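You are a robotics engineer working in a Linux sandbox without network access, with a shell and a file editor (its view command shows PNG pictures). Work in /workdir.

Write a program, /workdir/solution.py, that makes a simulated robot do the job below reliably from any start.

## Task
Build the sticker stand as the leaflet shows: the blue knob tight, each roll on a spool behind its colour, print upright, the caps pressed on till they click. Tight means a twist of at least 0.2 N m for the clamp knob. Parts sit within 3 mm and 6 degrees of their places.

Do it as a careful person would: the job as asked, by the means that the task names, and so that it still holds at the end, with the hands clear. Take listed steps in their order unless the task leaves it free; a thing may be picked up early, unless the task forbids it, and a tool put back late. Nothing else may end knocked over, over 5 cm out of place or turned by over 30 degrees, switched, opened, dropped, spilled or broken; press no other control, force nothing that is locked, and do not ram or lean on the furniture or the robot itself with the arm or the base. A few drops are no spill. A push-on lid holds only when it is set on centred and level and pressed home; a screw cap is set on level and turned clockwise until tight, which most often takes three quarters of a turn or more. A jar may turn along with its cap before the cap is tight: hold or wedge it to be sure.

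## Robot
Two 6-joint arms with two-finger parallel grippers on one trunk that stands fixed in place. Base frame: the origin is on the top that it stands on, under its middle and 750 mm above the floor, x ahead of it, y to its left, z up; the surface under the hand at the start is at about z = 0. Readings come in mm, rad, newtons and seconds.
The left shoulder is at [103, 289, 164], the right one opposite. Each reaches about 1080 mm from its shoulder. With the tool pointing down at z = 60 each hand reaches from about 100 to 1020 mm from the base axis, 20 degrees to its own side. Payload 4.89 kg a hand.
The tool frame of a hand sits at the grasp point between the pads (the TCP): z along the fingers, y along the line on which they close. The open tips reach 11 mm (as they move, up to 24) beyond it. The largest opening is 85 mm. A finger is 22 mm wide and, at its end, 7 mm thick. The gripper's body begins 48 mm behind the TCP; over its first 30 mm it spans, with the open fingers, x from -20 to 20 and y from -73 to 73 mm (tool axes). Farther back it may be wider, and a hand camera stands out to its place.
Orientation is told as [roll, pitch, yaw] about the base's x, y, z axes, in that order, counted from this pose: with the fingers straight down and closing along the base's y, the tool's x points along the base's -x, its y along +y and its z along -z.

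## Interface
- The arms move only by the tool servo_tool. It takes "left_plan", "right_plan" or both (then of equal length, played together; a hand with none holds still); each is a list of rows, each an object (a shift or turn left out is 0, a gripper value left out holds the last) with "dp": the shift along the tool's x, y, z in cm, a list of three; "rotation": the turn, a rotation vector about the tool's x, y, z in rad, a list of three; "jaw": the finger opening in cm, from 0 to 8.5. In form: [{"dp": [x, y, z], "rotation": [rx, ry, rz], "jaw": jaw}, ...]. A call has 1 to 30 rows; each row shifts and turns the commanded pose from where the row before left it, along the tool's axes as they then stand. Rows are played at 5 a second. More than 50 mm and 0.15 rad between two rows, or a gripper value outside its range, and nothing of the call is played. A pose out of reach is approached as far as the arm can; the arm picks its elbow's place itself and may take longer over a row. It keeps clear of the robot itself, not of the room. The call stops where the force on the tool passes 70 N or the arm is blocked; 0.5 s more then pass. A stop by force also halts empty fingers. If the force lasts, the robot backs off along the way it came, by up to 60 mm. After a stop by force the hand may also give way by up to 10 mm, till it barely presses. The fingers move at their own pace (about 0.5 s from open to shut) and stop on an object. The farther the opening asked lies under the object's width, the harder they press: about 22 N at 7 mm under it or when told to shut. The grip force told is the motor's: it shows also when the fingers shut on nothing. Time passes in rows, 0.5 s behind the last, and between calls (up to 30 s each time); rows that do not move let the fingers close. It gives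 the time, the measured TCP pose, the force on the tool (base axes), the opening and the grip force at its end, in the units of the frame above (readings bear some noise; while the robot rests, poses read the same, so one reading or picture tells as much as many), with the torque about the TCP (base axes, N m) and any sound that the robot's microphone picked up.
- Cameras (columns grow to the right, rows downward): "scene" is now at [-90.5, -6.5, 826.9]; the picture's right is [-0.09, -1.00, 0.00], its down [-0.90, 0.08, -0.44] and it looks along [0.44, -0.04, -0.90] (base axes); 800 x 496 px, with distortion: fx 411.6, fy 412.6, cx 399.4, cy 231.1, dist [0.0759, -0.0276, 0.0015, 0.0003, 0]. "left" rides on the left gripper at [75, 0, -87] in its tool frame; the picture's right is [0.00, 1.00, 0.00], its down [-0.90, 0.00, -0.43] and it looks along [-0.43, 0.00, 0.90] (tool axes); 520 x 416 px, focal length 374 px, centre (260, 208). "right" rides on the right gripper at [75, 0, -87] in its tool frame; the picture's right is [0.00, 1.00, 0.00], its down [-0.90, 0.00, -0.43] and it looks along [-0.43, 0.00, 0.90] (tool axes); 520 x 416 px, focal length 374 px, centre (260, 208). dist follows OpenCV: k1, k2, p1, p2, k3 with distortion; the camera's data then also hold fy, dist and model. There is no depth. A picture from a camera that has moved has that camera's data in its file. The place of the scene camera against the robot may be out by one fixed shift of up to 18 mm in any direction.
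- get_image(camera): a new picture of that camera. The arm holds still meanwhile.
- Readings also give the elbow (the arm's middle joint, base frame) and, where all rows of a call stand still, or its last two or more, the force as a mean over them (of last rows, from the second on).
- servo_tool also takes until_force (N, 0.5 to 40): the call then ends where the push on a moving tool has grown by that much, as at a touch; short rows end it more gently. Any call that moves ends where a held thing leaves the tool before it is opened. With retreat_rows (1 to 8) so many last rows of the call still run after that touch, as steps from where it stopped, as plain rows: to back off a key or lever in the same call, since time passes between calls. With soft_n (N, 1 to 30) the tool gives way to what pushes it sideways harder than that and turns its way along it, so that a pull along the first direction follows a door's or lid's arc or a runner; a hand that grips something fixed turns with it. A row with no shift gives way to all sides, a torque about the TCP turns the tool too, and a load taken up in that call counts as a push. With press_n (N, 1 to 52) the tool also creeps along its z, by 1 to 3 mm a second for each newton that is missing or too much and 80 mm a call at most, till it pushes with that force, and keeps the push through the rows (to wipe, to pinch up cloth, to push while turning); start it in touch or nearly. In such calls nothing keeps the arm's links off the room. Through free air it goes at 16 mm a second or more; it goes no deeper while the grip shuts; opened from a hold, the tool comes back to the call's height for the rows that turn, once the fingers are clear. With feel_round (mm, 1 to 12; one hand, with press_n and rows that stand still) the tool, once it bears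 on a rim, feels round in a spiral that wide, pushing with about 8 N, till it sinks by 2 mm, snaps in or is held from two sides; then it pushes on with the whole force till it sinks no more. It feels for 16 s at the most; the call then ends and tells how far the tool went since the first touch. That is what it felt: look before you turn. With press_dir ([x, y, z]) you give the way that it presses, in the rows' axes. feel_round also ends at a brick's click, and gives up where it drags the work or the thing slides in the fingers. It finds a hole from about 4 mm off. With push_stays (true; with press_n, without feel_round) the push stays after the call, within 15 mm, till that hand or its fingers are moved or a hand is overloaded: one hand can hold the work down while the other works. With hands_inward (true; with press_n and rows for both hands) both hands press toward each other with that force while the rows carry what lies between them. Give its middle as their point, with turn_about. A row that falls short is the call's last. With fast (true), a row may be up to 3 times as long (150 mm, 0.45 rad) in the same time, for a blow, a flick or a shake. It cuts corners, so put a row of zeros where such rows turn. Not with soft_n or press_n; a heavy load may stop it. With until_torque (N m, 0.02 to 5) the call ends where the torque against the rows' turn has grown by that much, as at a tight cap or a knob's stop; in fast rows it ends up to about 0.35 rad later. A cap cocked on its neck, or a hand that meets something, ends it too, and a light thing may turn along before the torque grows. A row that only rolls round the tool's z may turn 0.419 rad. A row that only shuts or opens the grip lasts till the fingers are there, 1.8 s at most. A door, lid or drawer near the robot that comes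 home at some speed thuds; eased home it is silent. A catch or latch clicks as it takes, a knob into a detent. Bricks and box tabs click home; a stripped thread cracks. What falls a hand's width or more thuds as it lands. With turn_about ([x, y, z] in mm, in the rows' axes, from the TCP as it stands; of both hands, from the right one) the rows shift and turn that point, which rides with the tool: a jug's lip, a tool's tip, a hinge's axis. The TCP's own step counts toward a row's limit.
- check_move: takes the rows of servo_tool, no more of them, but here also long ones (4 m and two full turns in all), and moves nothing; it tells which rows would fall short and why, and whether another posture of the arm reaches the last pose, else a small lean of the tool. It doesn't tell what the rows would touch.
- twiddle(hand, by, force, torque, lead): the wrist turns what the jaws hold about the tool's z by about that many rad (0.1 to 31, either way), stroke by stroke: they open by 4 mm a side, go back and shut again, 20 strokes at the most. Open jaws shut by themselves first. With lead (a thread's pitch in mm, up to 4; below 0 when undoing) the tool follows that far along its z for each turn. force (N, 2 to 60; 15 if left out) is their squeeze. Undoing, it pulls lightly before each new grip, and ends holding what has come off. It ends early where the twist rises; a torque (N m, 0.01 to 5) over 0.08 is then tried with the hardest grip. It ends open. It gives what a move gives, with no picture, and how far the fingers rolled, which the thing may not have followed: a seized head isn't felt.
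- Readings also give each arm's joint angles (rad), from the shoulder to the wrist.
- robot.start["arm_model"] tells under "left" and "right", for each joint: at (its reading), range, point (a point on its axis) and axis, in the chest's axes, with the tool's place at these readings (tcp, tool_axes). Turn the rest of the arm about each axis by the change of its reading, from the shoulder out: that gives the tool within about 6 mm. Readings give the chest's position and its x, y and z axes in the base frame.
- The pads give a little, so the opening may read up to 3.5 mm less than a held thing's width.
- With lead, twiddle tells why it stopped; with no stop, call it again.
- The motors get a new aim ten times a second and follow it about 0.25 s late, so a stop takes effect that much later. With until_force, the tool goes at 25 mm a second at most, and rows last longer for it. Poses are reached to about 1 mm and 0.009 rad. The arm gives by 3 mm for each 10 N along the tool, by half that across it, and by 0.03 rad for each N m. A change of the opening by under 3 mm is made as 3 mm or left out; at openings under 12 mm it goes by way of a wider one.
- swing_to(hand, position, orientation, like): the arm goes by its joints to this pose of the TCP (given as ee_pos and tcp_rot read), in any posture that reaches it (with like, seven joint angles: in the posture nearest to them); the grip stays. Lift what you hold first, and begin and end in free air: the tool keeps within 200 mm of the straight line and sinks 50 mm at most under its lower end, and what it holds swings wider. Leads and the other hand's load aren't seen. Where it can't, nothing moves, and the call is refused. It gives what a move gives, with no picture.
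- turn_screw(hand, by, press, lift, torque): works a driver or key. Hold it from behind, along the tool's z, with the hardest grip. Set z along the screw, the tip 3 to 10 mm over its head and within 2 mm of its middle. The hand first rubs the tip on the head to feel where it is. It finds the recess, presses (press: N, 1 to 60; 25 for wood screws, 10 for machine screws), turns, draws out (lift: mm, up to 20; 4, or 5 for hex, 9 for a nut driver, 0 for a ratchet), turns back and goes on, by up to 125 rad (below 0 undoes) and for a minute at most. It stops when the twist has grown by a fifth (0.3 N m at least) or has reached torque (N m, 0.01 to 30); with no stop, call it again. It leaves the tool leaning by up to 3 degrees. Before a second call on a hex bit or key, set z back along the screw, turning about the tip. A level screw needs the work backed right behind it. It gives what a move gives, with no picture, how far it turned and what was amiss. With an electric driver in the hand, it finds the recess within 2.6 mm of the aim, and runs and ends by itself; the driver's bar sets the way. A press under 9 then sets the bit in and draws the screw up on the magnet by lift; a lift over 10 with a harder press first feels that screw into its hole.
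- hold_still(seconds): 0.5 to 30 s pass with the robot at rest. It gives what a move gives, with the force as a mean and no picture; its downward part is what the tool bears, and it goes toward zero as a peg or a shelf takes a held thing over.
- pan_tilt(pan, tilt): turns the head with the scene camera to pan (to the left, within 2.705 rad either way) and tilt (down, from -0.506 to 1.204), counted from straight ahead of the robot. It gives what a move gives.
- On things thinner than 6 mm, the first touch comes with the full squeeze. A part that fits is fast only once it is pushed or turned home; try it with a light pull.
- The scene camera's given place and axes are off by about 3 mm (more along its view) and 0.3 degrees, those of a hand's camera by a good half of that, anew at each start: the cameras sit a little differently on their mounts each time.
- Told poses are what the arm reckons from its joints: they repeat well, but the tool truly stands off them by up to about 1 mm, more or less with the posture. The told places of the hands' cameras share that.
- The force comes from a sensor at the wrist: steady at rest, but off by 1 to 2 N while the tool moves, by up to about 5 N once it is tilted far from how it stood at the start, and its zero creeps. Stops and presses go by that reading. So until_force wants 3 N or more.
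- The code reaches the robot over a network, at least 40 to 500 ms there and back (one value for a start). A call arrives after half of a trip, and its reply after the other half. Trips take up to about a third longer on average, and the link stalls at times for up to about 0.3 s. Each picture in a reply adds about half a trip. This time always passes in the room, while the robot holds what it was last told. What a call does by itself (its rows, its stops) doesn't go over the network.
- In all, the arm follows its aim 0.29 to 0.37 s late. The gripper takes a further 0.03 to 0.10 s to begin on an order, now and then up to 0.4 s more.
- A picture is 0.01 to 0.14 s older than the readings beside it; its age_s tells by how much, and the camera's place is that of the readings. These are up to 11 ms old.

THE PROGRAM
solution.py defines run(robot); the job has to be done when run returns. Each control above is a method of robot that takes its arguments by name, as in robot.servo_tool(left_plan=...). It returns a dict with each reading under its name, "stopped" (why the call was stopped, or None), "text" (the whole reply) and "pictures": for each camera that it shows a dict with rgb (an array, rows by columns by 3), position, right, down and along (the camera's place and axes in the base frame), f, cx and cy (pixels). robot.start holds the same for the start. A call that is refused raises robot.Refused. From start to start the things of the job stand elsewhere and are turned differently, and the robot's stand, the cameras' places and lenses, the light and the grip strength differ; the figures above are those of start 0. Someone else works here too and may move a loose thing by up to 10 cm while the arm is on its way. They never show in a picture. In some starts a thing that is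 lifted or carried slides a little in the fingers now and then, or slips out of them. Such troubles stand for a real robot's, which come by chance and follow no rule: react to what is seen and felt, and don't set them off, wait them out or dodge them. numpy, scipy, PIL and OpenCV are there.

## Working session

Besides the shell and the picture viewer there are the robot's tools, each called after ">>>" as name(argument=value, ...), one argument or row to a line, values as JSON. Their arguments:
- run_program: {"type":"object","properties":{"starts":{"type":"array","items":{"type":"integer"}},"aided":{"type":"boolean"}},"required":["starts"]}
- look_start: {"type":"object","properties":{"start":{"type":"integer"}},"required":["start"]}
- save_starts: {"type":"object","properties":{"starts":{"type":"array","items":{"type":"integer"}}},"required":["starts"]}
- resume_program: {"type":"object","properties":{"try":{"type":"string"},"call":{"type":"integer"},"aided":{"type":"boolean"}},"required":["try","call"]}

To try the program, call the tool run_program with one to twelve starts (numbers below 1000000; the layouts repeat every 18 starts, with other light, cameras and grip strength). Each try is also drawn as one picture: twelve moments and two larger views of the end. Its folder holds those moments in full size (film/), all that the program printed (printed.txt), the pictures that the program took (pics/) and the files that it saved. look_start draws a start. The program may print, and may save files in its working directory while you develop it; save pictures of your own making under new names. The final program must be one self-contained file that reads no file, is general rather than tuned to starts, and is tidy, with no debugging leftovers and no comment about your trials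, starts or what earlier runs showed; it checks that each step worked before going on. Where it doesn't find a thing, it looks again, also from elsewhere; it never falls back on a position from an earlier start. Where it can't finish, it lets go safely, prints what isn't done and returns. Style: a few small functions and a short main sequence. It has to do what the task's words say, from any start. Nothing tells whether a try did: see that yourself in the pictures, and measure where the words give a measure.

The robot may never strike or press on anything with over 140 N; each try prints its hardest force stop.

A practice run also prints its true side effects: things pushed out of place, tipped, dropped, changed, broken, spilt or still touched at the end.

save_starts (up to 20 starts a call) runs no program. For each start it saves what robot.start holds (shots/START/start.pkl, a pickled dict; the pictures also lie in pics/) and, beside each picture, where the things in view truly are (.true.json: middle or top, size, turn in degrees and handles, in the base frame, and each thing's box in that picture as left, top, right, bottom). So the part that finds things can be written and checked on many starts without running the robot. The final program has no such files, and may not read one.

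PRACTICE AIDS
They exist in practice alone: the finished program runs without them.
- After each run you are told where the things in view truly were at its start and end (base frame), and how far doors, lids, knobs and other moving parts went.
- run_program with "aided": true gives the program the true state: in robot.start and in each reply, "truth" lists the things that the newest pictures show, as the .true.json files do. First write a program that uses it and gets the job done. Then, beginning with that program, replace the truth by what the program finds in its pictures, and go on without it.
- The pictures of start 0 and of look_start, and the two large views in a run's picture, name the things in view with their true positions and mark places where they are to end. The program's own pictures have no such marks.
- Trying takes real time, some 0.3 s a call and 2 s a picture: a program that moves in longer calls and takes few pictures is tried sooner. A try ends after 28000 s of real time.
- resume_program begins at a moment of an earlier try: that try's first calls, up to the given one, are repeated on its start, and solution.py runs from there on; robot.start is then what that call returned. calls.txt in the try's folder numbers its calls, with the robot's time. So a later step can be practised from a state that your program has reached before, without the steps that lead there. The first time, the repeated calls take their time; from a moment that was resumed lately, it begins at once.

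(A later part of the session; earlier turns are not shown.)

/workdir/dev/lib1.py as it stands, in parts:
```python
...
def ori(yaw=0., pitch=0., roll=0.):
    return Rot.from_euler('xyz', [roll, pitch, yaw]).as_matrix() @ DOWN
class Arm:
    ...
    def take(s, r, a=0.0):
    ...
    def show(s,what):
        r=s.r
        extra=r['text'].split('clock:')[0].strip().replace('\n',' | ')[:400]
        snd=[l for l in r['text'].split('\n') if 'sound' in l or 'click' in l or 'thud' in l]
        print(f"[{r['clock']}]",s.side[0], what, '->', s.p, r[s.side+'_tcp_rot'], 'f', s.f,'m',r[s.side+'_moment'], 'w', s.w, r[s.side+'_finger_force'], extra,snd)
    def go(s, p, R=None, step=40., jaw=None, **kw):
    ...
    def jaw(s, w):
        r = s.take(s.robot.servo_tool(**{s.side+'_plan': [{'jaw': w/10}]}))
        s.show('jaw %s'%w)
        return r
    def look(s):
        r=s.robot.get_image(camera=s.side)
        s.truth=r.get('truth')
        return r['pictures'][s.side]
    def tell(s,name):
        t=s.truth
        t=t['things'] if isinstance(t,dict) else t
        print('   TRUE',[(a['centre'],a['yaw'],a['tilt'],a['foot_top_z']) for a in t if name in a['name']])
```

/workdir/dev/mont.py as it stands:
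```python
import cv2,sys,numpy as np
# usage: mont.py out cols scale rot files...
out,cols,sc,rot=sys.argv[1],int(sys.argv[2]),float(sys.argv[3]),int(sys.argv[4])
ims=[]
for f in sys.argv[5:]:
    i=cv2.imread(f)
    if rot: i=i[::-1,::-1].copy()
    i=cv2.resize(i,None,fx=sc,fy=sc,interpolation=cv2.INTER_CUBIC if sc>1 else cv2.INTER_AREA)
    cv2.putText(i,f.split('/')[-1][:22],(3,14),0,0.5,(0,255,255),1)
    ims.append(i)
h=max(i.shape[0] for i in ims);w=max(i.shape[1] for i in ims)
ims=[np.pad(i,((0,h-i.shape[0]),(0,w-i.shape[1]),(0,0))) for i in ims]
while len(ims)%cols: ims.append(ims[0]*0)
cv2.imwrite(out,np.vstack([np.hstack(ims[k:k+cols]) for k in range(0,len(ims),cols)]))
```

View /workdir/pics/a.png

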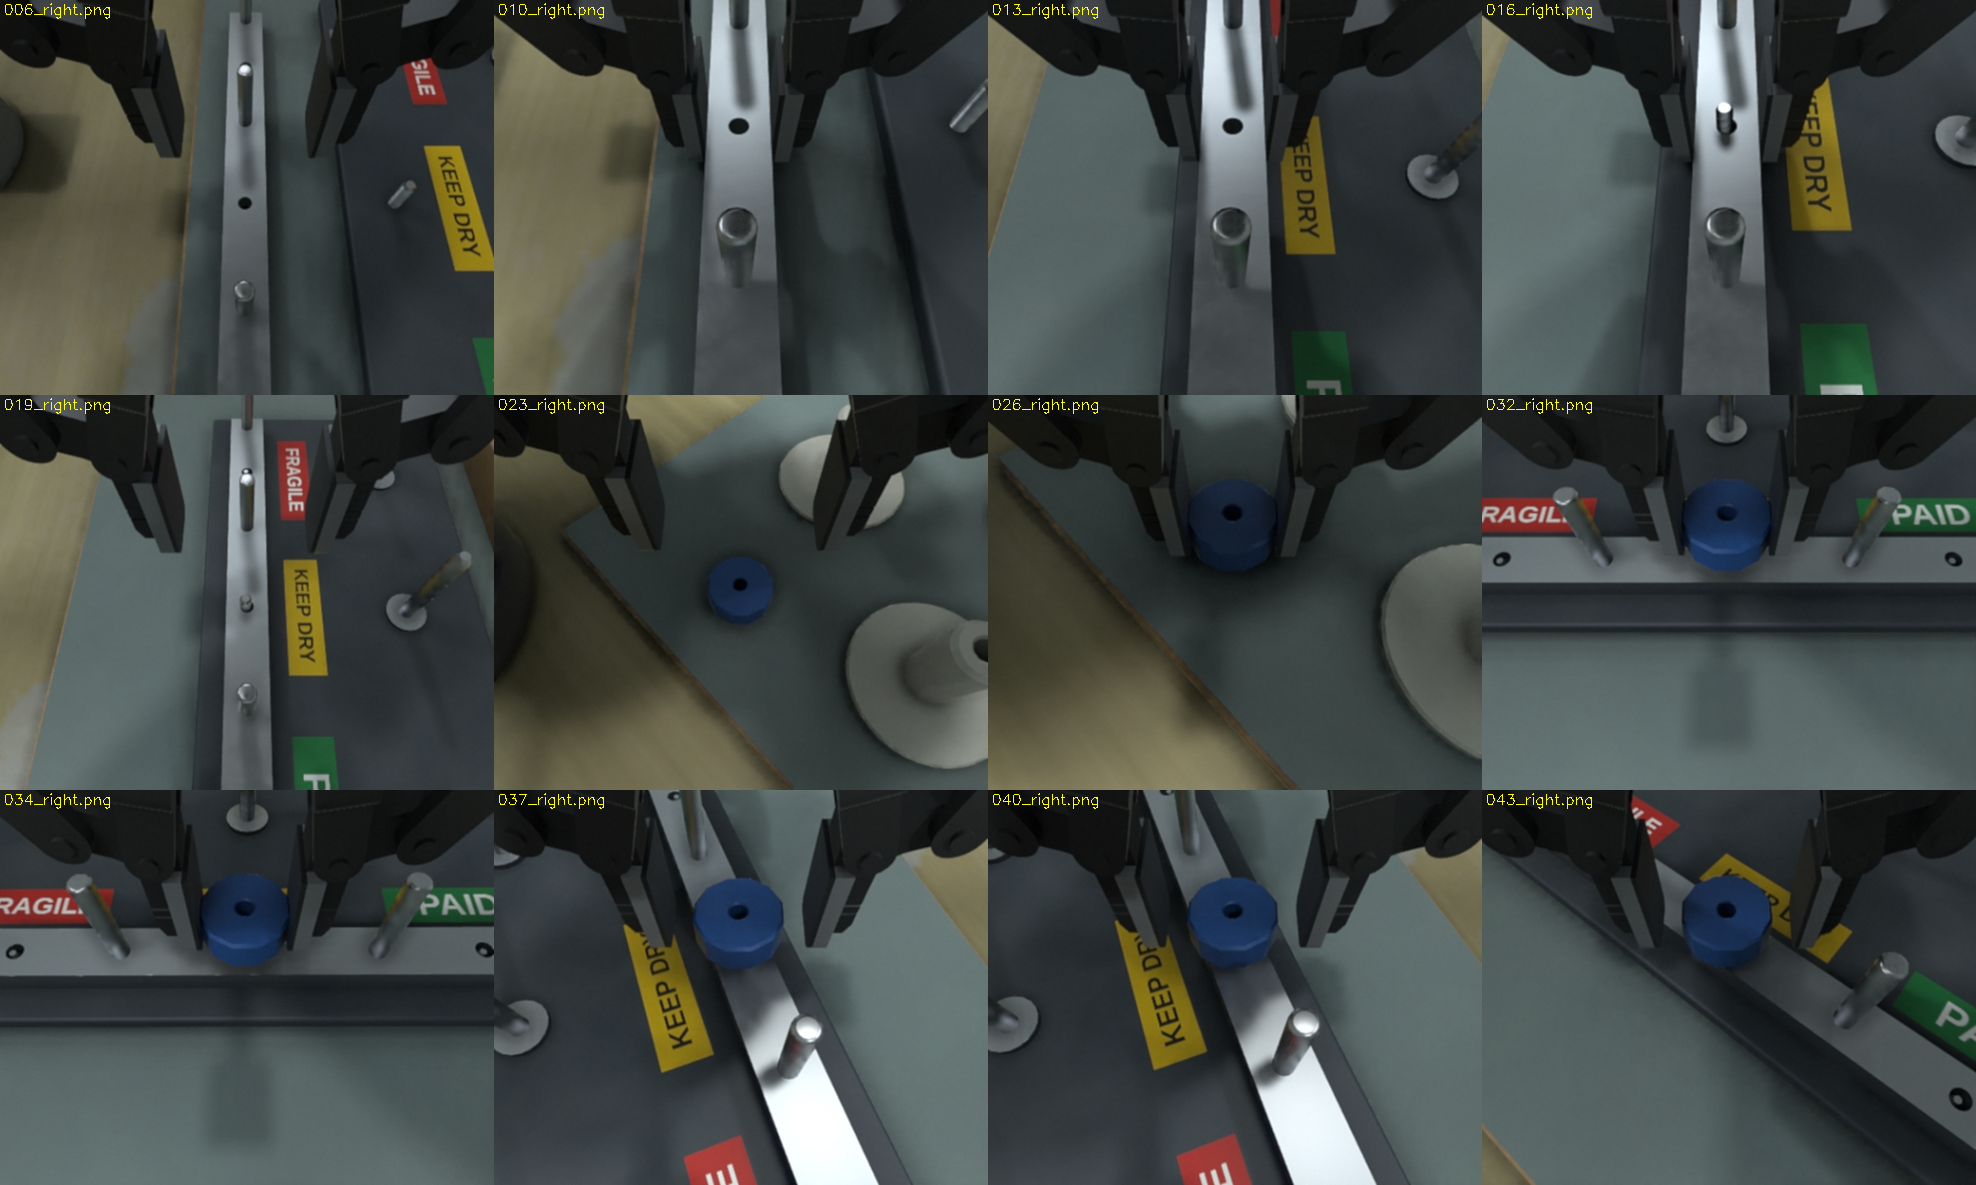

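```bash
cd /workdir; tail -8 runs/007*/calls.txt; sed -i "s|extra=r\['text'\].split('clock:')\[0\].strip().replace('\\\\n',' \| ')\[:400\]|extra=' \| '.join(l for l in r['text'].split('\\\\n') if not l.startswith(('clock','left_','right_','chest','head pan','right joints','left joints')))[:500]|" dev/lib1.py; grep -n extra= dev/lib1.py; cat dev/lib1.py > solution.py; cat >> solution.py <<'E'
def run(robot):
    L, R = Arm(robot,'left'), Arm(robot,'right')
    H=np.pi/2; o=np.array([.4,-.3,.5])
    r=R.take(robot.twiddle(hand='right',by=30,force=20,torque=0.35,lead=1.0),1); R.show('twiddle'); print(r['text'])
    R.look(); R.tell('knob'); R.tell('base')
    R.go(R.cp,ori(0.6)); R.jaw(0)
    for i in range(3):
        r=R.take(robot.servo_tool(right_plan=[{'rotation':[0,0,0.04]}]*5,until_torque=0.3),1); R.show('twist')
        r=R.take(robot.hold_still(seconds=0.5),1); R.show('still')
    R.jaw(50); R.look(); R.tell('knob'); R.tell('base')
    R.go(R.cp+[0,0,70]); R.go([230,130,140],ori(H)); R.go([235,205,110]+o,ori(H),jaw=50); R.look()
    R.go([235,205,50]+o); R.jaw(0); R.look()
    R.go([235,205,140]+o,step=25); R.go([354.5,60,140]+o,ori(0),step=30); R.go([354.5,60,130]+o); R.look(); R.tell('spool')
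    R.go([354.5,60,60]+o,step=5,until_force=6); R.look(); R.tell('spool')
    R.jaw(50); R.go([354.5,60,150]+o); R.look(); R.tell('spool')
    R.go([365,-370,140]+o,jaw=85); R.go([365,-370,100]+o); R.look()
    R.go([365,-370,42]+o); R.jaw(0); R.look()
    R.go([365,-370,135]+o,step=25); R.go([354.5,60,135]+o,step=30); R.go([354.5,60,122]+o); R.look(); R.tell('red')
    R.go([354.5,60,55]+o,step=5,until_force=6); R.look(); R.tell('red')
    R.jaw(80); R.go([354.5,60,150]+o); R.look(); R.tell('red')
    R.go([400,-200,300]); R.go([450,-150,600]); L.go([400,150,350]); L.go([280,-100,200],jaw=45); L.go([200,-275,130],ori(-H)); L.go([200,-275,90]); L.look()
    L.go([200,-275,37]); L.jaw(0); L.look()
    L.go([200,-275,125],step=25); L.go([354.5,60,125],ori(0),step=30); L.go([354.5,60,118]); L.look(); L.tell('cap')
    L.go([354.5,60,90],step=2,until_force=4); L.look(); L.tell('cap')
    for f in (10,15,20):
        L.go(L.cp-[0,0,15],step=2,until_force=f); L.look(); L.tell('cap')
E
```

```text
27 39.2 s servo_tool
28 39.4 s get_image
29 104.4 s twiddle
30 104.6 s get_image
31 169.9 s twiddle
32 170.1 s get_image
33 216.9 s twiddle
34 217.1 s get_image
37:        extra=' | '.join(l for l in r['text'].split('\n') if not l.startswith(('clock','left_','right_','chest','head pan','right joints','left joints')))[:500]
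```

>>> resume_program(
  try="007_start0",
  call=32,
  aided=true,
)

```text
start 0: the program ran to its end; ended at 306 s after 65 calls; force stops 0; side effects: ss cap0 is still touched; picture: runs/008_start0/film.png
truly, at the start (base frame, mm): roll spool middle [360.0, 200.0, 32.0], turned -90.0 degrees; red sticker roll middle [365.0, -370.0, 28.0], turned -90.0 degrees; roll spool middle [235.0, 205.0, 32.0], turned -90.0 degrees; yellow sticker roll middle [285.0, -275.0, 28.0], turned -90.0 degrees; roll spool middle [300.0, 310.0, 32.0], turned -90.0 degrees; green sticker roll middle [380.0, -275.0, 28.0], turned -90.0 degrees; guide bar middle [188.0, -40.0, 34.0], turned -90.0 degrees; spindle cap middle [200.0, -275.0, 19.0], turned -90.0 degrees; spindle cap middle [205.0, -350.0, 19.0], turned -90.0 degrees; spindle cap middle [280.0, -365.0, 19.0], turned -90.0 degrees; clamp knob middle [200.0, 295.0, 17.0], turned -90.0 degrees; leaflet middle [545.0, -40.0, 133.0], turned -90.0 degrees; sticker stand base middle [320.0, -40.0, 45.0], turned -90.0 degrees; sticker kit board middle [295.0, -40.0, 19.0], turned -90.0 degrees
truly, at the end (base frame, mm): roll spool middle [360.0, 200.0, 32.0], turned -90.0 degrees; red sticker roll middle [355.0, 60.0, 47.0], turned -90.0 degrees; roll spool middle [355.0, 60.0, 47.0], turned -175.0 degrees; yellow sticker roll middle [285.0, -275.0, 28.0], turned -90.0 degrees; roll spool middle [300.0, 310.0, 32.0], turned -90.0 degrees; green sticker roll middle [380.0, -275.0, 28.0], turned -90.0 degrees; guide bar middle [265.0, -41.0, 46.0], turned -90.0 degrees; spindle cap middle [354.0, 60.0, 82.0], turned 0.0 degrees; spindle cap middle [205.0, -350.0, 19.0], turned -90.0 degrees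; spindle cap middle [280.0, -365.0, 19.0], turned -90.0 degrees; clamp knob middle [264.0, -41.0, 41.0], turned 85.0 degrees; sticker stand base middle [319.0, -40.0, 45.0], turned -90.0 degrees; sticker kit board middle [295.0, -40.0, 19.0], turned -90.0 degrees; leaflet middle [545.0, -40.0, 133.0], turned -90.0 degrees
 -274.3   37.5] [0.002, -0.003, -1.569] f [0.9 0.3 1.3] m [-0.01, 0.14, 0.0] w 21.8 22.1  []
[292.5] l go [ 200 -275  125]  -> [ 200.5 -275.   125.7] [0.002, -0.003, -1.569] f [ 1.5 -0.8  0.2] m [0.11, 0.23, -0.02] w 21.8 21.4  []
[296.0] l go [354.5  60.  125. ]  -> [354.3  59.8 125.4] [-0.001, 0.002, 0.002] f [0.5 0.  1.1] m [0.02, 0.06, 0.02] w 21.8 22.1  []
[297.1] l go [354.5  60.  118. ]  -> [354.4  60.  118. ] [-0.001, 0.002, 0.0] f [1.1 0.1 0.4] m [-0.01, 0.15, 0.01] w 21.8 21.9  []
   TRUE [([355.0, 60.0, 99.0], 0.0, 0, [88.0, 110.0]), ([205.0, -350.0, 19.0], -90.0, 0, [8.0, 29.0]), ([280.0, -365.0, 19.0], -90.0, 0, [8.0, 29.0])]
[299.6] l go [354.5  60.   90. ] {'until_force': 4} -> [353.6  59.6 108.2] [-0.001, 0.003, 0.0] f [ 0.8 -0.3 -0.5] m [0.0, 0.32, 0.0] w 21.8 22.0 stopped in row 8 (left hand): the force on the tool changed by as much as was asked; the commanded pose now lies on the row's line, as far along as the tool got []
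   TRUE [([355.0, 60.0, 89.0], 0.0, 0, [79.0, 100.0]), ([205.0, -350.0, 19.0], -90.0, 0, [8.0, 29.0]), ([280.0, -365.0, 19.0], -90.0, 0, [8.0, 29.0])]
[302.1] l go [353.6  59.6  93.2] {'until_force': 10} -> [353.6  59.9 101.4] [-0.001, 0.002, 0.0] f [ 1.1 -0.6  1.6] m [0.01, 0.15, -0.02] w 21.8 21.5 stopped in row 7 (left hand): the force on the tool changed by as much as was asked; the commanded pose now lies on the row's line, as far along as the tool got []
   TRUE [([354.0, 60.0, 82.0], 0.0, 0, [72.0, 93.0]), ([205.0, -350.0, 19.0], -90.0, 0, [8.0, 29.0]), ([280.0, -365.0, 19.0], -90.0, 0, [8.0, 29.0])]
[304.0] l go [353.6  59.9  86.4] {'until_force': 15} -> [353.7  59.7 101.4] [-0.001, 0.002, 0.0] f [ 0.5 -0.6  1.6] m [0.02, 0.13, -0.01] w 21.8 21.6 stopped in row 5 (left hand): the force on the tool changed by as much as was asked; the commanded pose now lies on the row's line, as far along as the tool got []
   TRUE [([354.0, 60.0, 82.0], 0.0, 0, [72.0, 93.0]), ([205.0, -350.0, 19.0], -90.0, 0, [8.0, 29.0]), ([280.0, -365.0, 19.0], -90.0, 0, [8.0, 29.0])]
[306.1] l go [353.7  59.7  86.4] {'until_force': 20} -> [353.8  59.6 101.2] [-0.001, 0.002, 0.0] f [ 0.9 -0.9  1.9] m [0.08, 0.14, -0.01] w 21.1 21.5 stopped in row 6 (left hand): the force on the tool changed by as much as was asked; the commanded pose now lies on the row's line, as far along as the tool got []
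   TRUE [([354.0, 60.0, 82.0], 0.0, 0, [72.0, 93.0]), ([205.0, -350.0, 19.0], -90.0, 0, [8.0, 29.0]), ([280.0, -365.0, 19.0], -90.0, 0, [8.0, 29.0])]
```

```bash
cd /workdir; cat runs/008*/printed.txt | cut -c1-420 | grep -v "^left_\|^chest\|^head";  P=$(ls -d runs/008*)/pics; python3 dev/mont.py pics/a.png 4 0.9 1 $(ls $P/*right.png $P/*left.png | grep -v 000_)
```

```text
[216.9] r twiddle -> [264.1 -40.5  61.4] [-0.012, 0.012, 0.683] f [-0.3 -0.4 -0.1] m [0.06, -0.04, -0.01] w 46.4 0.0 fingers rolled: 6.615 | strokes: 5 | stopped: the twist at the wrist rose to the torque asked for []
clock: 216.9
right_ee_pos: [264.1, -40.5, 61.4]
right_tcp_rot: [-0.012, 0.012, 0.683]
right_ft_force: [-0.3, -0.4, -0.1]
right_mean force: [-0.09, -0.28, -0.02]
right_moment: [0.06, -0.04, -0.01]
right_width: 46.4
right_finger_force: 0.0
right_joint angles: [0.768, 0.099, 0.0, 2.276, 2.361, 1.581, 0.086]
right_elbow: [85.0, -386.1, 586.9]
fingers rolled: 6.615
strokes: 5
stopped: the twist at the wrist rose to the torque asked for
   TRUE [([264.0, -41.0, 41.0], 85.0, 0, [32.0, 50.0])]
   TRUE [([319.0, -40.0, 45.0], -90.0, 0, [8.0, 83.0])]
[218.3] r go [264.1 -40.5  61.4]  -> [263.9 -40.5  61.3] [0.0, 0.002, 0.599] f [ 0.2 -0.2 -0.2] m [0.01, 0.02, 0.0] w 46.4 0.1  []
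[220.3] r jaw 0 -> [264.  -40.7  61.3] [-0.003, 0.004, 0.6] f [-0.6 -0.9  0.5] m [0.23, 0.08, 0.01] w 31.7 21.9  []
[221.4] r twist -> [264.  -40.7  61.3] [-0.004, 0.003, 0.583] f [-0.1 -0.4  0. ] m [0.05, -0.01, -0.16] w 31.7 21.7 stopped in row 3 (right hand): the torque grew by the amount asked; the commanded pose is now the measured one []
[222.6] r still -> [264.  -40.7  61.3] [-0.004, 0.004, 0.592] f [0.1 0.3 0.1] m [0.15, -0.03, 0.06] w 31.7 22.0  []
[223.8] r twist -> [264.  -40.7  61.2] [-0.004, 0.003, 0.581] f [-0.4 -0.2  0.6] m [0.06, -0.02, -0.14] w 31.7 21.9 stopped in row 3 (right hand): the torque grew by the amount asked; the commanded pose is now the measured one []
[225.0] r still -> [264.  -40.7  61.2] [-0.005, 0.004, 0.586] f [-0.4 -0.4  1.4] m [-0.16, -0.06, -0.05] w 31.7 22.3  []
[226.1] r twist -> [263.9 -40.7  61.1] [-0.005, 0.004, 0.567] f [-0.2 -0.5  0. ] m [0.06, -0.01, -0.17] w 31.7 21.3 stopped in row 3 (right hand): the torque grew by the amount asked; the commanded pose is now the measured one []
[227.3] r still -> [263.9 -40.7  61.1] [-0.005, 0.003, 0.578] f [0.  0.7 0. ] m [-0.02, -0.15, 0.11] w 31.7 21.7  []
[228.7] r jaw 50 -> [263.9 -40.7  61.1] [-0.005, 0.003, 0.578] f [ 0.  -0.4 -0.3] m [0.05, 0.01, 0.01] w 49.6 0.0  []
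   TRUE [([264.0, -41.0, 41.0], 85.0, 0, [32.0, 50.0])]
   TRUE [([319.0, -40.0, 45.0], -90.0, 0, [8.0, 83.0])]
[230.3] r go [263.9 -40.7 131.1]  -> [264.  -41.  131.1] [-0.005, 0.002, 0.578] f [-0.1 -0.2 -0.4] m [0.03, -0.03, -0.01] w 49.6 0.0  []
[232.7] r go [230 130 140]  -> [229.9 130.  139.6] [-0.005, 0.0, 1.571] f [ 0.1 -0.8  0. ] m [0.12, 0.0, 0.0] w 49.6 0.2  []
[234.4] r go [235.4 204.7 110.5]  -> [235.1 205.  110.5] [0.001, 0.0, 1.569] f [-0.3 -1.   0. ] m [0.12, -0.04, 0.01] w 49.6 0.1  []
[235.9] r go [235.4 204.7  50.5]  -> [235.2 205.1  50.7] [0.005, 0.002, 1.569] f [ 0.   0.1 -0.4] m [0.0, 0.0, 0.01] w 49.6 0.0  []
[237.4] r jaw 0 -> [235.1 205.1  50.8] [0.005, 0.002, 1.569] f [ 0.3 -0.3  0.1] m [0.03, -0.01, 0.01] w 24.0 21.8  []
[239.4] r go [235.4 204.7 140.5]  -> [234.9 203.9 140.1] [0.005, 0.002, 1.569] f [-0.4 -0.1 -1.1] m [0.0, -0.05, 0.0] w 24.0 21.5  []
[242.8] r go [354.9  59.7 140.5]  -> [356.1  59.7 140.1] [-0.004, -0.005, 0.003] f [-0.4 -0.2 -0.2] m [0.02, -0.06, 0.0] w 24.0 21.4  []
[243.8] r go [354.9  59.7 130.5]  -> [354.9  59.7 130.7] [-0.001, -0.007, 0.004] f [-0.2 -0.4 -0.1] m [0.05, -0.01, 0.02] w 24.0 21.7  []
   TRUE [([360.0, 200.0, 32.0], -90.0, 0, [8.0, 55.0]), ([355.0, 60.0, 111.0], -175.0, 0, [87.0, 135.0]), ([300.0, 310.0, 32.0], -90.0, 0, [8.0, 55.0])]
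[248.0] r go [354.9  59.7  60.5] {'until_force': 6} -> [354.4  60.   65.9] [-0.002, -0.003, 0.003] f [-0.3 -0.6  0.7] m [0.03, 0.11, 0.01] w 24.0 21.4 stopped in row 15 (right hand): the force on the tool changed by as much as was asked; the commanded pose now lies on the row's line, as far along as the tool got []
   TRUE [([360.0, 200.0, 32.0], -90.0, 0, [8.0, 55.0]), ([354.0, 60.0, 47.0], -175.0, 0, [23.0, 70.0]), ([300.0, 310.0, 32.0], -90.0, 0, [8.0, 55.0])]
[249.6] r jaw 50 -> [355.4  59.8  65.8] [-0.002, -0.003, 0.003] f [ 0.4 -0.4  0.1] m [0.05, 0.06, 0.02] w 49.9 0.1  []
[251.1] r go [354.9  59.7 150.5]  -> [356.1  59.5 150.6] [0.0, -0.003, 0.003] f [-0.2  0.  -0.8] m [0.0, -0.03, 0.0] w 49.9 0.1  []
   TRUE [([360.0, 200.0, 32.0], -90.0, 0, [8.0, 55.0]), ([355.0, 60.0, 47.0], -175.0, 0, [23.0, 70.0]), ([300.0, 310.0, 32.0], -90.0, 0, [8.0, 55.0])]
[254.4] r go [ 365.4 -370.3  140.5]  -> [ 365.5 -370.6  139.1] [0.004, -0.003, 0.006] f [-0.1  0.2 -0.2] m [-0.02, 0.0, 0.0] w 84.8 0.1  []
[255.5] r go [ 365.4 -370.3  100.5]  -> [ 365.9 -370.5   99.9] [-0.002, -0.002, 0.003] f [ 0.4 -0.4  0.5] m [0.04, 0.06, 0.02] w 84.8 0.0  []
[257.0] r go [ 365.4 -370.3   42.5]  -> [ 365.4 -370.8   42. ] [-0.002, -0.002, 0.003] f [ 0.  -0.2  0.3] m [0.04, 0.02, 0.01] w 84.8 0.1  []
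[259.1] r jaw 0 -> [ 365.3 -370.7   42. ] [0.0, -0.003, 0.003] f [ 0.1 -0.5  0.4] m [0.07, 0.02, 0.01] w 56.0 21.8  []
[261.1] r go [ 365.4 -370.3  135.5]  -> [ 365.8 -370.7  134.9] [0.0, -0.003, 0.003] f [ 0.1 -0.5 -1.2] m [0.07, 0.02, 0.0] w 56.0 21.4  []
[265.0] r go [354.9  59.7 135.5]  -> [354.9  60.  135.2] [-0.002, -0.003, 0.005] f [ 0.3 -0.5 -0.9] m [0.07, 0.04, 0.0] w 56.0 21.9  []
[266.1] r go [354.9  59.7 122.5]  -> [355.3  59.8 122.6] [-0.002, -0.003, 0.003] f [-0.3 -0.3 -0.3] m [0.04, -0.04, 0.02] w 56.0 21.6  []
   TRUE [([355.0, 60.0, 108.0], -90.0, 0, [88.0, 128.0])]
[270.1] r go [354.9  59.7  55.5] {'until_force': 6} -> [355.8  59.8  60.8] [-0.002, -0.003, 0.003] f [-0.2  0.2  1.1] m [-0.05, 0.0, 0.02] w 56.0 21.9 stopped in row 14 (right hand): the force on the tool changed by as much as was asked; the commanded pose now lies on the row's line, as far along as the tool got []
   TRUE [([355.0, 60.0, 47.0], -90.0, 0, [27.0, 67.0])]
[271.6] r jaw 80 -> [355.8  59.8  60.8] [-0.002, -0.003, 0.003] f [0.2 0.  0.3] m [-0.01, 0.04, 0.02] w 80.3 0.0  []
[273.1] r go [354.9  59.7 150.5]  -> [354.8  59.7 151. ] [0.0, -0.005, 0.004] f [-0.2 -0.4 -0.4] m [0.04, -0.02, 0.0] w 80.3 0.1  []
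   TRUE [([355.0, 60.0, 47.0], -90.0, 0, [27.0, 67.0])]
[275.8] r go [ 400 -200  300]  -> [ 399.6 -200.7  299.1] [0.002, -0.003, 0.004] f [ 0.1 -0.1  0. ] m [0.01, 0.04, 0.0] w 80.3 0.1  []
[278.3] r go [ 450 -150  600]  -> [ 450.1 -150.5  599.1] [-0.002, -0.007, 0.005] f [-0.3  0.1 -0.4] m [-0.01, -0.03, 0.0] w 80.3 0.1  []
[280.6] l go [400 150 350]  -> [399.6 150.1 350.3] [-0.002, 0.002, -0.002] f [1.1 0.2 0.3] m [-0.02, 0.15, 0.0] w 85.1 0.1  []
[283.0] l go [ 280 -100  200]  -> [280.3 -99.1 200.1] [0.002, 0.0, -0.002] f [ 0.6 -0.5 -0.3] m [0.06, 0.1, 0.0] w 45.1 0.0  []
[286.3] l go [ 200 -275  130]  -> [ 200.  -274.2  130.5] [0.002, -0.002, -1.57] f [1.8 0.5 0. ] m [-0.07, 0.27, 0.0] w 45.1 0.0  []
[287.6] l go [ 200 -275   90]  -> [ 200.2 -274.3   90.5] [0.002, -0.003, -1.569] f [1.5 0.4 1.3] m [-0.07, 0.21, 0.0] w 45.1 0.1  []
[289.1] l go [ 200 -275   37]  -> [ 200.2 -274.4   37.4] [0.002, -0.003, -1.569] f [ 1.5 -0.1  0.8] m [0.01, 0.24, 0.0] w 45.1 0.2  []
[290.6] l jaw 0 -> [ 200.2 -274.3   37.5] [0.002, -0.003, -1.569] f [0.9 0.3 1.3] m [-0.01, 0.14, 0.0] w 21.8 22.1  []
[292.5] l go [ 200 -275  125]  -> [ 200.5 -275.   125.7] [0.002, -0.003, -1.569] f [ 1.5 -0.8  0.2] m [0.11, 0.23, -0.02] w 21.8 21.4  []
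[296.0] l go [354.5  60.  125. ]  -> [354.3  59.8 125.4] [-0.001, 0.002, 0.002] f [0.5 0.  1.1] m [0.02, 0.06, 0.02] w 21.8 22.1  []
[297.1] l go [354.5  60.  118. ]  -> [354.4  60.  118. ] [-0.001, 0.002, 0.0] f [1.1 0.1 0.4] m [-0.01, 0.15, 0.01] w 21.8 21.9  []
   TRUE [([355.0, 60.0, 99.0], 0.0, 0, [88.0, 110.0]), ([205.0, -350.0, 19.0], -90.0, 0, [8.0, 29.0]), ([280.0, -365.0, 19.0], -90.0, 0, [8.0, 29.0])]
[299.6] l go [354.5  60.   90. ] {'until_force': 4} -> [353.6  59.6 108.2] [-0.001, 0.003, 0.0] f [ 0.8 -0.3 -0.5] m [0.0, 0.32, 0.0] w 21.8 22.0 stopped in row 8 (left hand): the force on the tool changed by as much as was asked; the commanded pose now lies on the row's line, as far along as the tool got []
   TRUE [([355.0, 60.0, 89.0], 0.0, 0, [79.0, 100.0]), ([205.0, -350.0, 19.0], -90.0, 0, [8.0, 29.0]), ([280.0, -365.0, 19.0], -90.0, 0, [8.0, 29.0])]
[302.1] l go [353.6  59.6  93.2] {'until_force': 10} -> [353.6  59.9 101.4] [-0.001, 0.002, 0.0] f [ 1.1 -0.6  1.6] m [0.01, 0.15, -0.02] w 21.8 21.5 stopped in row 7 (left hand): the force on the tool changed by as much as was asked; the commanded pose now lies on the row's line, as far along as the tool got []
   TRUE [([354.0, 60.0, 82.0], 0.0, 0, [72.0, 93.0]), ([205.0, -350.0, 19.0], -90.0, 0, [8.0, 29.0]), ([280.0, -365.0, 19.0], -90.0, 0, [8.0, 29.0])]
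[304.0] l go [353.6  59.9  86.4] {'until_force': 15} -> [353.7  59.7 101.4] [-0.001, 0.002, 0.0] f [ 0.5 -0.6  1.6] m [0.02, 0.13, -0.01] w 21.8 21.6 stopped in row 5 (left hand): the force on the tool changed by as much as was asked; the commanded pose now lies on the row's line, as far along as the tool got []
   TRUE [([354.0, 60.0, 82.0], 0.0, 0, [72.0, 93.0]), ([205.0, -350.0, 19.0], -90.0, 0, [8.0, 29.0]), ([280.0, -365.0, 19.0], -90.0, 0, [8.0, 29.0])]
[306.1] l go [353.7  59.7  86.4] {'until_force': 20} -> [353.8  59.6 101.2] [-0.001, 0.002, 0.0] f [ 0.9 -0.9  1.9] m [0.08, 0.14, -0.01] w 21.1 21.5 stopped in row 6 (left hand): the force on the tool changed by as much as was asked; the commanded pose now lies on the row's line, as far along as the tool got []
   TRUE [([354.0, 60.0, 82.0], 0.0, 0, [72.0, 93.0]), ([205.0, -350.0, 19.0], -90.0, 0, [8.0, 29.0]), ([280.0, -365.0, 19.0], -90.0, 0, [8.0, 29.0])]
```

View /workdir/pics/a.png

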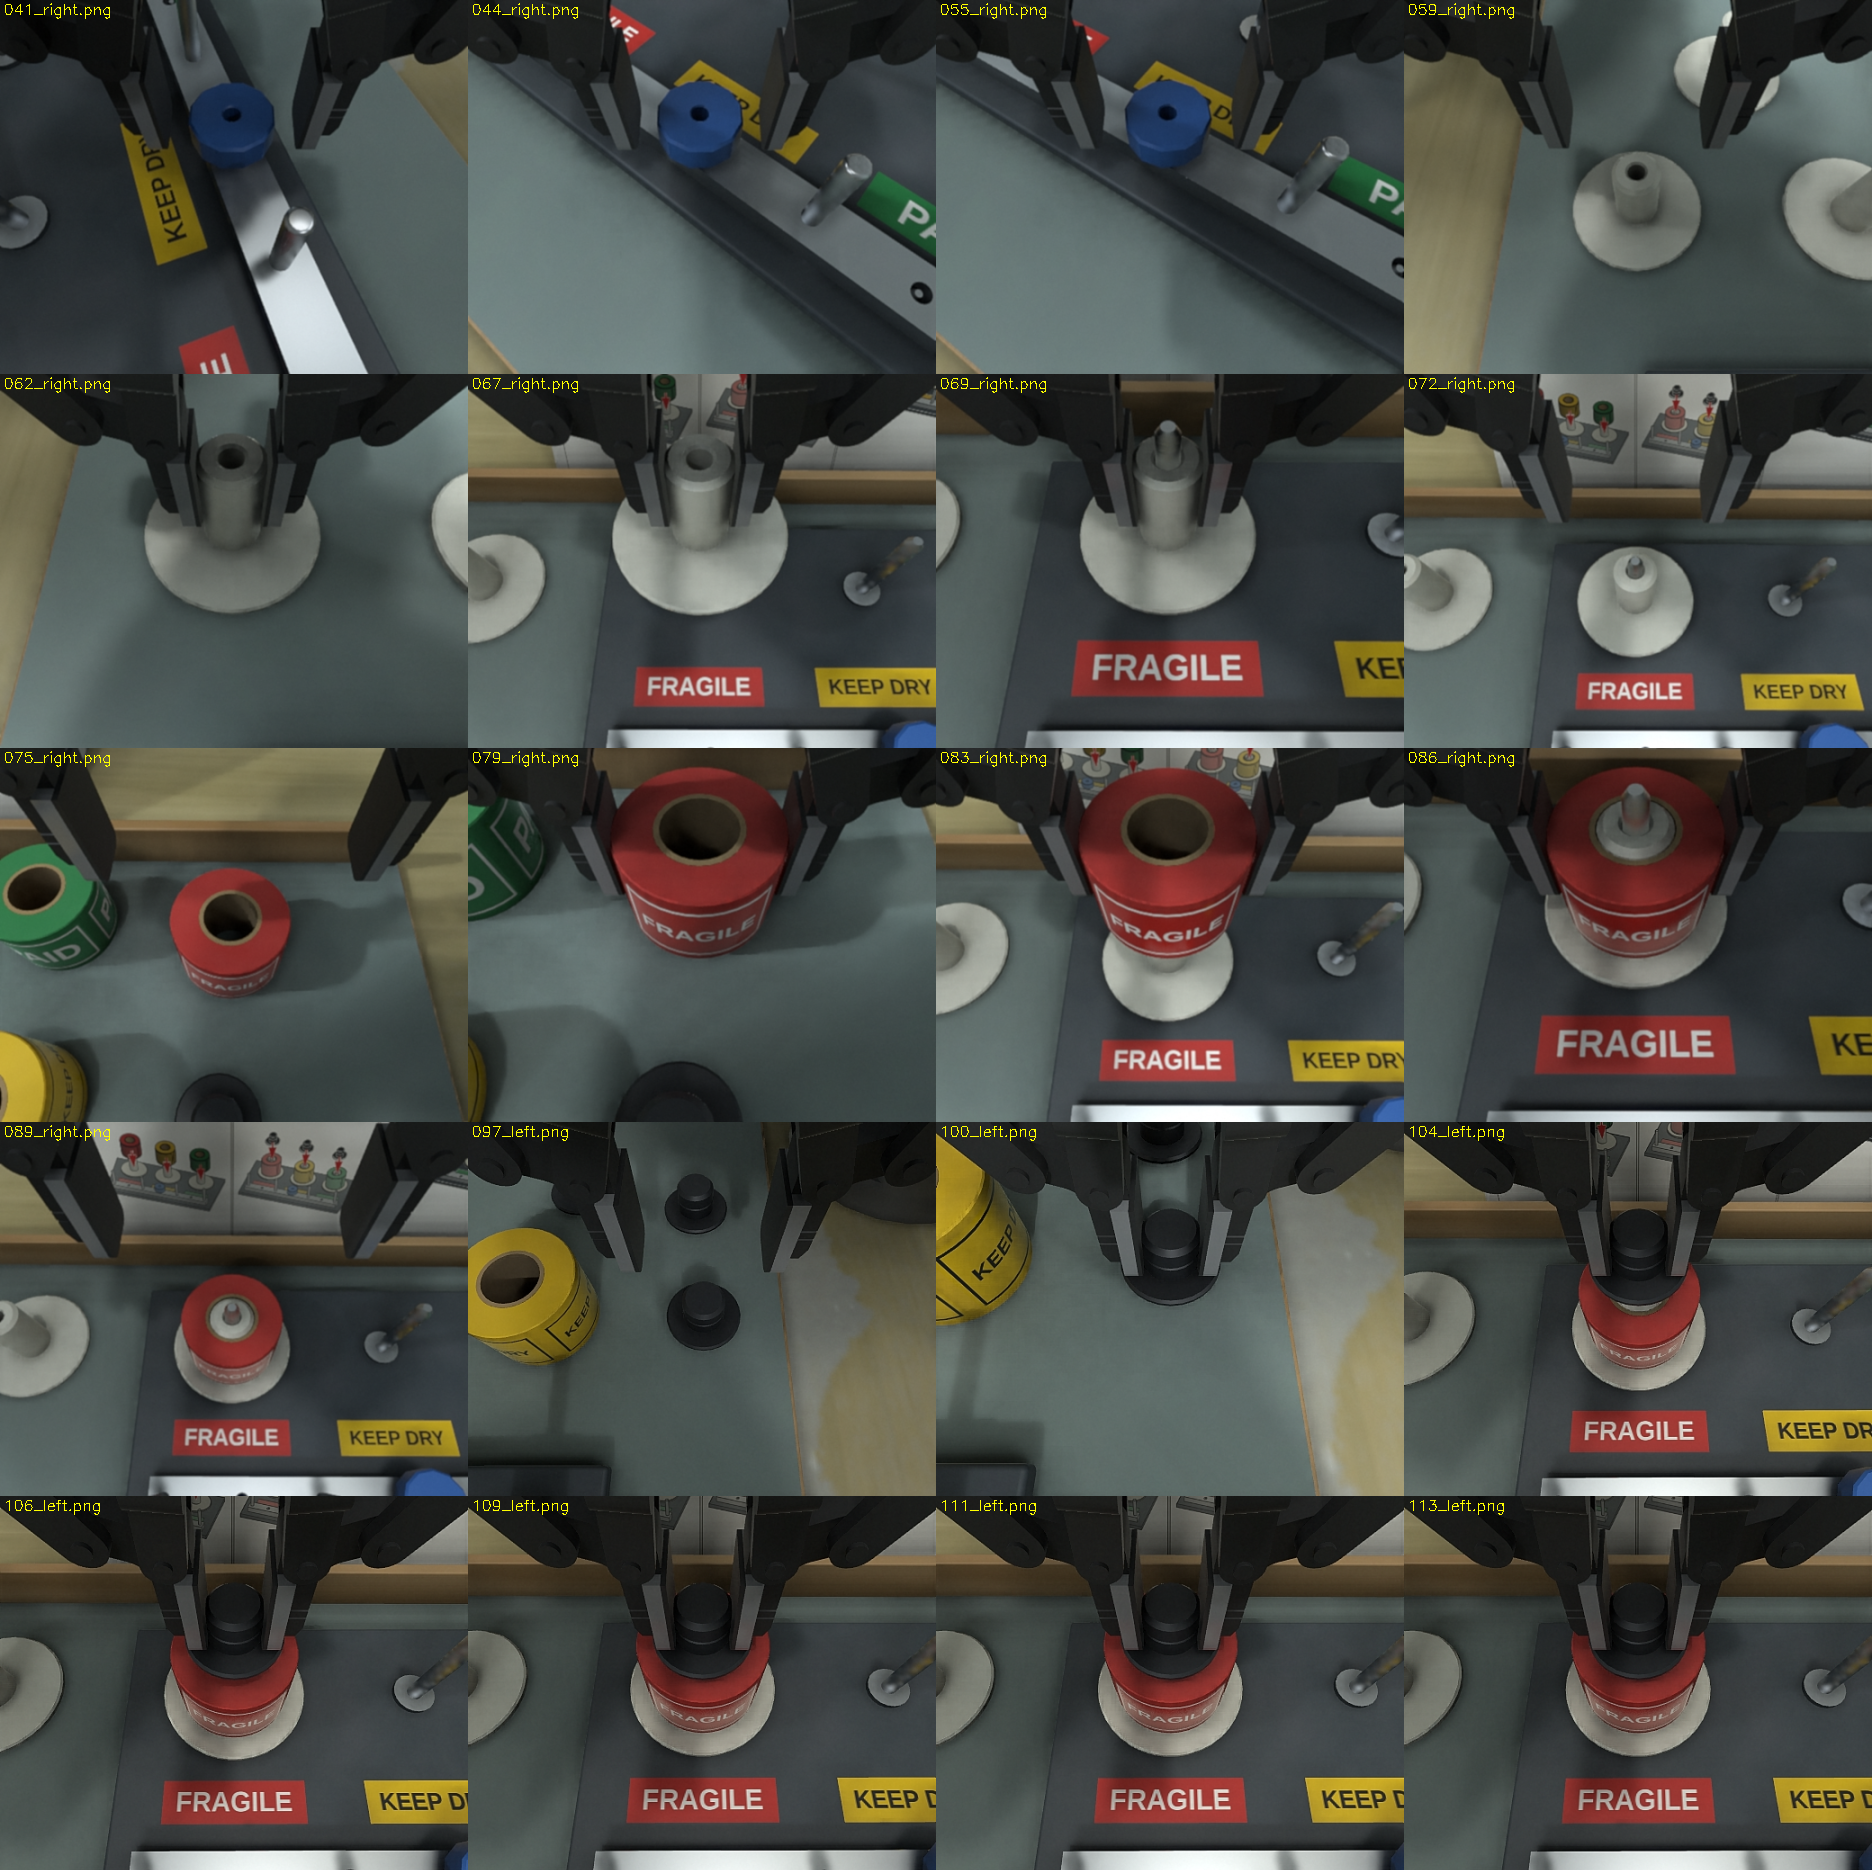

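```bash
cd /workdir; tail -10 runs/008*/calls.txt; cat dev/lib1.py > solution.py; cat >> solution.py <<'E'
def run(robot):
    L, R = Arm(robot,'left'), Arm(robot,'right')
    def full(r): print('    ',[l for l in r['text'].split('\n') if not l.startswith(('right_','chest','head','left_joint','left_elbow'))], [k for k in r if k not in robot.start])
    for f in (10,20,30,40):
        full(L.go(L.cp-[0,0,20],step=2,until_force=f)); L.look(); L.tell('cap')
    full(L.go(L.cp+[0,0,6],step=1,until_force=4)); L.look(); L.tell('cap')
    full(L.go(L.cp+[0,0,12],step=1,until_force=10)); L.look(); L.tell('cap')
    full(L.go(L.cp+[0,0,12],step=1,until_force=20)); L.look(); L.tell('cap')
    r=L.take(robot.servo_tool(left_plan=[{}]*15,press_n=40),1); full(r); L.look(); L.tell('cap')
E
```

```text
88 297.1 s servo_tool
89 297.3 s get_image
90 299.6 s servo_tool
91 299.8 s get_image
92 302.1 s servo_tool
93 302.2 s get_image
94 304.0 s servo_tool
95 304.2 s get_image
96 306.1 s servo_tool
97 306.3 s get_image
```

>>> resume_program(
  try="008_start0",
  call=91,
  aided=true,
)

```text
start 0: the program ran to its end; ended at 322 s after 16 calls; force stops 0; side effects: ss cap0 is still touched; picture: runs/009_start0/film.png
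truly, at the start (base frame, mm): roll spool middle [360.0, 200.0, 32.0], turned -90.0 degrees; red sticker roll middle [365.0, -370.0, 28.0], turned -90.0 degrees; roll spool middle [235.0, 205.0, 32.0], turned -90.0 degrees; yellow sticker roll middle [285.0, -275.0, 28.0], turned -90.0 degrees; roll spool middle [300.0, 310.0, 32.0], turned -90.0 degrees; green sticker roll middle [380.0, -275.0, 28.0], turned -90.0 degrees; guide bar middle [188.0, -40.0, 34.0], turned -90.0 degrees; spindle cap middle [200.0, -275.0, 19.0], turned -90.0 degrees; spindle cap middle [205.0, -350.0, 19.0], turned -90.0 degrees; spindle cap middle [280.0, -365.0, 19.0], turned -90.0 degrees; clamp knob middle [200.0, 295.0, 17.0], turned -90.0 degrees; leaflet middle [545.0, -40.0, 133.0], turned -90.0 degrees; sticker stand base middle [320.0, -40.0, 45.0], turned -90.0 degrees; sticker kit board middle [295.0, -40.0, 19.0], turned -90.0 degrees
truly, at the end (base frame, mm): roll spool middle [360.0, 200.0, 32.0], turned -90.0 degrees; red sticker roll middle [355.0, 60.0, 47.0], turned -94.0 degrees; roll spool middle [354.0, 60.0, 47.0], turned -180.0 degrees; yellow sticker roll middle [285.0, -275.0, 28.0], turned -90.0 degrees; roll spool middle [300.0, 310.0, 32.0], turned -90.0 degrees; green sticker roll middle [380.0, -275.0, 28.0], turned -90.0 degrees; guide bar middle [265.0, -41.0, 46.0], turned -90.0 degrees; spindle cap middle [354.0, 60.0, 81.0], turned 0.0 degrees; spindle cap middle [205.0, -350.0, 19.0], turned -90.0 degrees; spindle cap middle [280.0, -365.0, 19.0], turned -90.0 degrees; clamp knob middle [264.0, -41.0, 41.0], turned 86.0 degrees; sticker stand base middle [319.0, -40.0, 45.0], turned -90.0 degrees; sticker kit board middle [295.0, -40.0,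 19.0], turned -90.0 degrees; leaflet middle [545.0, -40.0, 133.0], turned -90.0 degrees
] ["left joints allow a turn about the tool's z of", 'stopped in row 3 (left hand)']
   TRUE [([354.0, 60.0, 81.0], 0.0, 0, [71.0, 92.0]), ([205.0, -350.0, 19.0], -90.0, 0, [8.0, 29.0]), ([280.0, -365.0, 19.0], -90.0, 0, [8.0, 29.0])]
[313.8] l go [354.3  59.5 109.2] {'until_force': 10} -> [354.3  59.5  97.2] [-0.002, 0.003, -0.003] f [ 1.8 -1.1  0.8] m [0.07, 0.23, -0.04] w 21.1 22.0 stopped in row 5 (left hand): the force on the tool changed by as much as was asked; the commanded pose now lies on the row's line, as far along as the tool got []
     ['clock: 313.8', 'left_ee_pos: [354.3, 59.5, 97.2]', 'left_tcp_rot: [-0.002, 0.003, -0.003]', 'left_ft_force: [1.8, -1.1, 0.8]', 'left_moment: [0.07, 0.23, -0.04]', 'left_width: 21.1', 'left_finger_force: 22.0', "left joints allow a turn about the tool's z of: [3.665, -2.443]", "stopped in row 5 (left hand): the force on the tool changed by as much as was asked; the commanded pose now lies on the row's line, as far along as the tool got"] ["left joints allow a turn about the tool's z of", 'stopped in row 5 (left hand)']
   TRUE [([354.0, 60.0, 81.0], 0.0, 0, [71.0, 92.0]), ([205.0, -350.0, 19.0], -90.0, 0, [8.0, 29.0]), ([280.0, -365.0, 19.0], -90.0, 0, [8.0, 29.0])]
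[317.4] l go [354.3  59.5 109.2] {'until_force': 20} -> [355.   60.4 109.3] [-0.002, 0.005, -0.003] f [ 0.3 -0.5  0. ] m [0.08, 0.04, -0.02] w 21.1 22.0 heard: pop []
     ['clock: 317.4', 'left_ee_pos: [355.0, 60.4, 109.3]', 'left_tcp_rot: [-0.002, 0.005, -0.003]', 'left_ft_force: [0.3, -0.5, 0.0]', 'left_moment: [0.08, 0.04, -0.02]', 'left_width: 21.1', 'left_finger_force: 22.0', "left joints allow a turn about the tool's z of: [3.665, -2.443]", 'heard: pop'] ["left joints allow a turn about the tool's z of", 'heard']
   TRUE [([355.0, 61.0, 93.0], 0.0, 0, [82.0, 104.0]), ([205.0, -350.0, 19.0], -90.0, 0, [8.0, 29.0]), ([280.0, -365.0, 19.0], -90.0, 0, [8.0, 29.0])]
     ['clock: 321.6', 'left_ee_pos: [354.0, 59.7, 97.1]', 'left_tcp_rot: [-0.003, 0.007, -0.001]', 'left_ft_force: [-11.0, 3.4, 41.8]', 'left_mean force: [-7.83, 4.26, 31.39]', 'left_moment: [0.16, 0.55, 0.03]', 'left_width: 21.1', 'left_finger_force: 22.0', "left joints allow a turn about the tool's z of: [3.665, -2.443]", 'heard: snap'] ['left_mean force', 'right_mean force', "left joints allow a turn about the tool's z of", 'heard']
   TRUE [([354.0, 60.0, 81.0], 0.0, 0, [71.0, 92.0]), ([205.0, -350.0, 19.0], -90.0, 0, [8.0, 29.0]), ([280.0, -365.0, 19.0], -90.0, 0, [8.0, 29.0])]
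```

```bash
cd /workdir; cat runs/009*/printed.txt | sed 's/, (\[205.*//' | cut -c1-520 | head -9
```

```text
[302.5] l go [354.5  60.   89.3] {'until_force': 10} -> [353.7  59.7 101.4] [-0.002, 0.005, -0.003] f [ 1.1 -0.9  1.6] m [0.08, 0.17, 0.01] w 21.8 22.0 stopped in row 7 (left hand): the force on the tool changed by as much as was asked; the commanded pose now lies on the row's line, as far along as the tool got []
     ['clock: 302.5', 'left_ee_pos: [353.7, 59.7, 101.4]', 'left_tcp_rot: [-0.002, 0.005, -0.003]', 'left_ft_force: [1.1, -0.9, 1.6]', 'left_moment: [0.08, 0.17, 0.01]', 'left_width: 21.8', 'left_finger_force: 22.0', "left joints allow a turn about the tool's z of: [3.665, -2.443]", "stopped in row 7 (left hand): the force on the tool changed by as much as was asked; the commanded pose now lies on the row's line, as far along as the tool got"] ["left joints allow a turn about the tool's z of", 'stopped in row 7 (le
   TRUE [([354.0, 60.0, 82.0], 0.0, 0, [72.0, 93.0])
[304.6] l go [353.7  59.7  81.4] {'until_force': 20} -> [353.8  59.6 101.2] [-0.002, 0.003, -0.003] f [ 1.1 -0.9  1.4] m [0.07, 0.15, 0.01] w 21.1 21.8 stopped in row 6 (left hand): the force on the tool changed by as much as was asked; the commanded pose now lies on the row's line, as far along as the tool got []
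     ['clock: 304.6', 'left_ee_pos: [353.8, 59.6, 101.2]', 'left_tcp_rot: [-0.002, 0.003, -0.003]', 'left_ft_force: [1.1, -0.9, 1.4]', 'left_moment: [0.07, 0.15, 0.01]', 'left_width: 21.1', 'left_finger_force: 21.8', "left joints allow a turn about the tool's z of: [3.665, -2.443]", "stopped in row 6 (left hand): the force on the tool changed by as much as was asked; the commanded pose now lies on the row's line, as far along as the tool got"] ["left joints allow a turn about the tool's z of", 'stopped in row 6 (le
   TRUE [([354.0, 60.0, 82.0], 0.0, 0, [72.0, 93.0])
[307.5] l go [353.8  59.6  81.2] {'until_force': 30} -> [354.3  59.5  97.2] [-0.002, 0.003, -0.003] f [ 1.7 -0.9  1.6] m [0.06, 0.21, -0.01] w 21.1 22.1 heard: snap | stopped in row 10 (left hand): the force on the tool changed by as much as was asked; the commanded pose now lies on the row's line, as far along as the tool got []
     ['clock: 307.5', 'left_ee_pos: [354.3, 59.5, 97.2]', 'left_tcp_rot: [-0.002, 0.003, -0.003]', 'left_ft_force: [1.7, -0.9, 1.6]', 'left_moment: [0.06, 0.21, -0.01]', 'left_width: 21.1', 'left_finger_force: 22.1', "left joints allow a turn about the tool's z of: [3.665, -2.443]", 'heard: snap', "stopped in row 10 (left hand): the force on the tool changed by as much as was asked; the commanded pose now lies on the row's line, as far along as the tool got"] ["left joints allow a turn about the tool's z of", 'hear
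   TRUE [([354.0, 60.0, 81.0], 0.0, 0, [71.0, 92.0])
```

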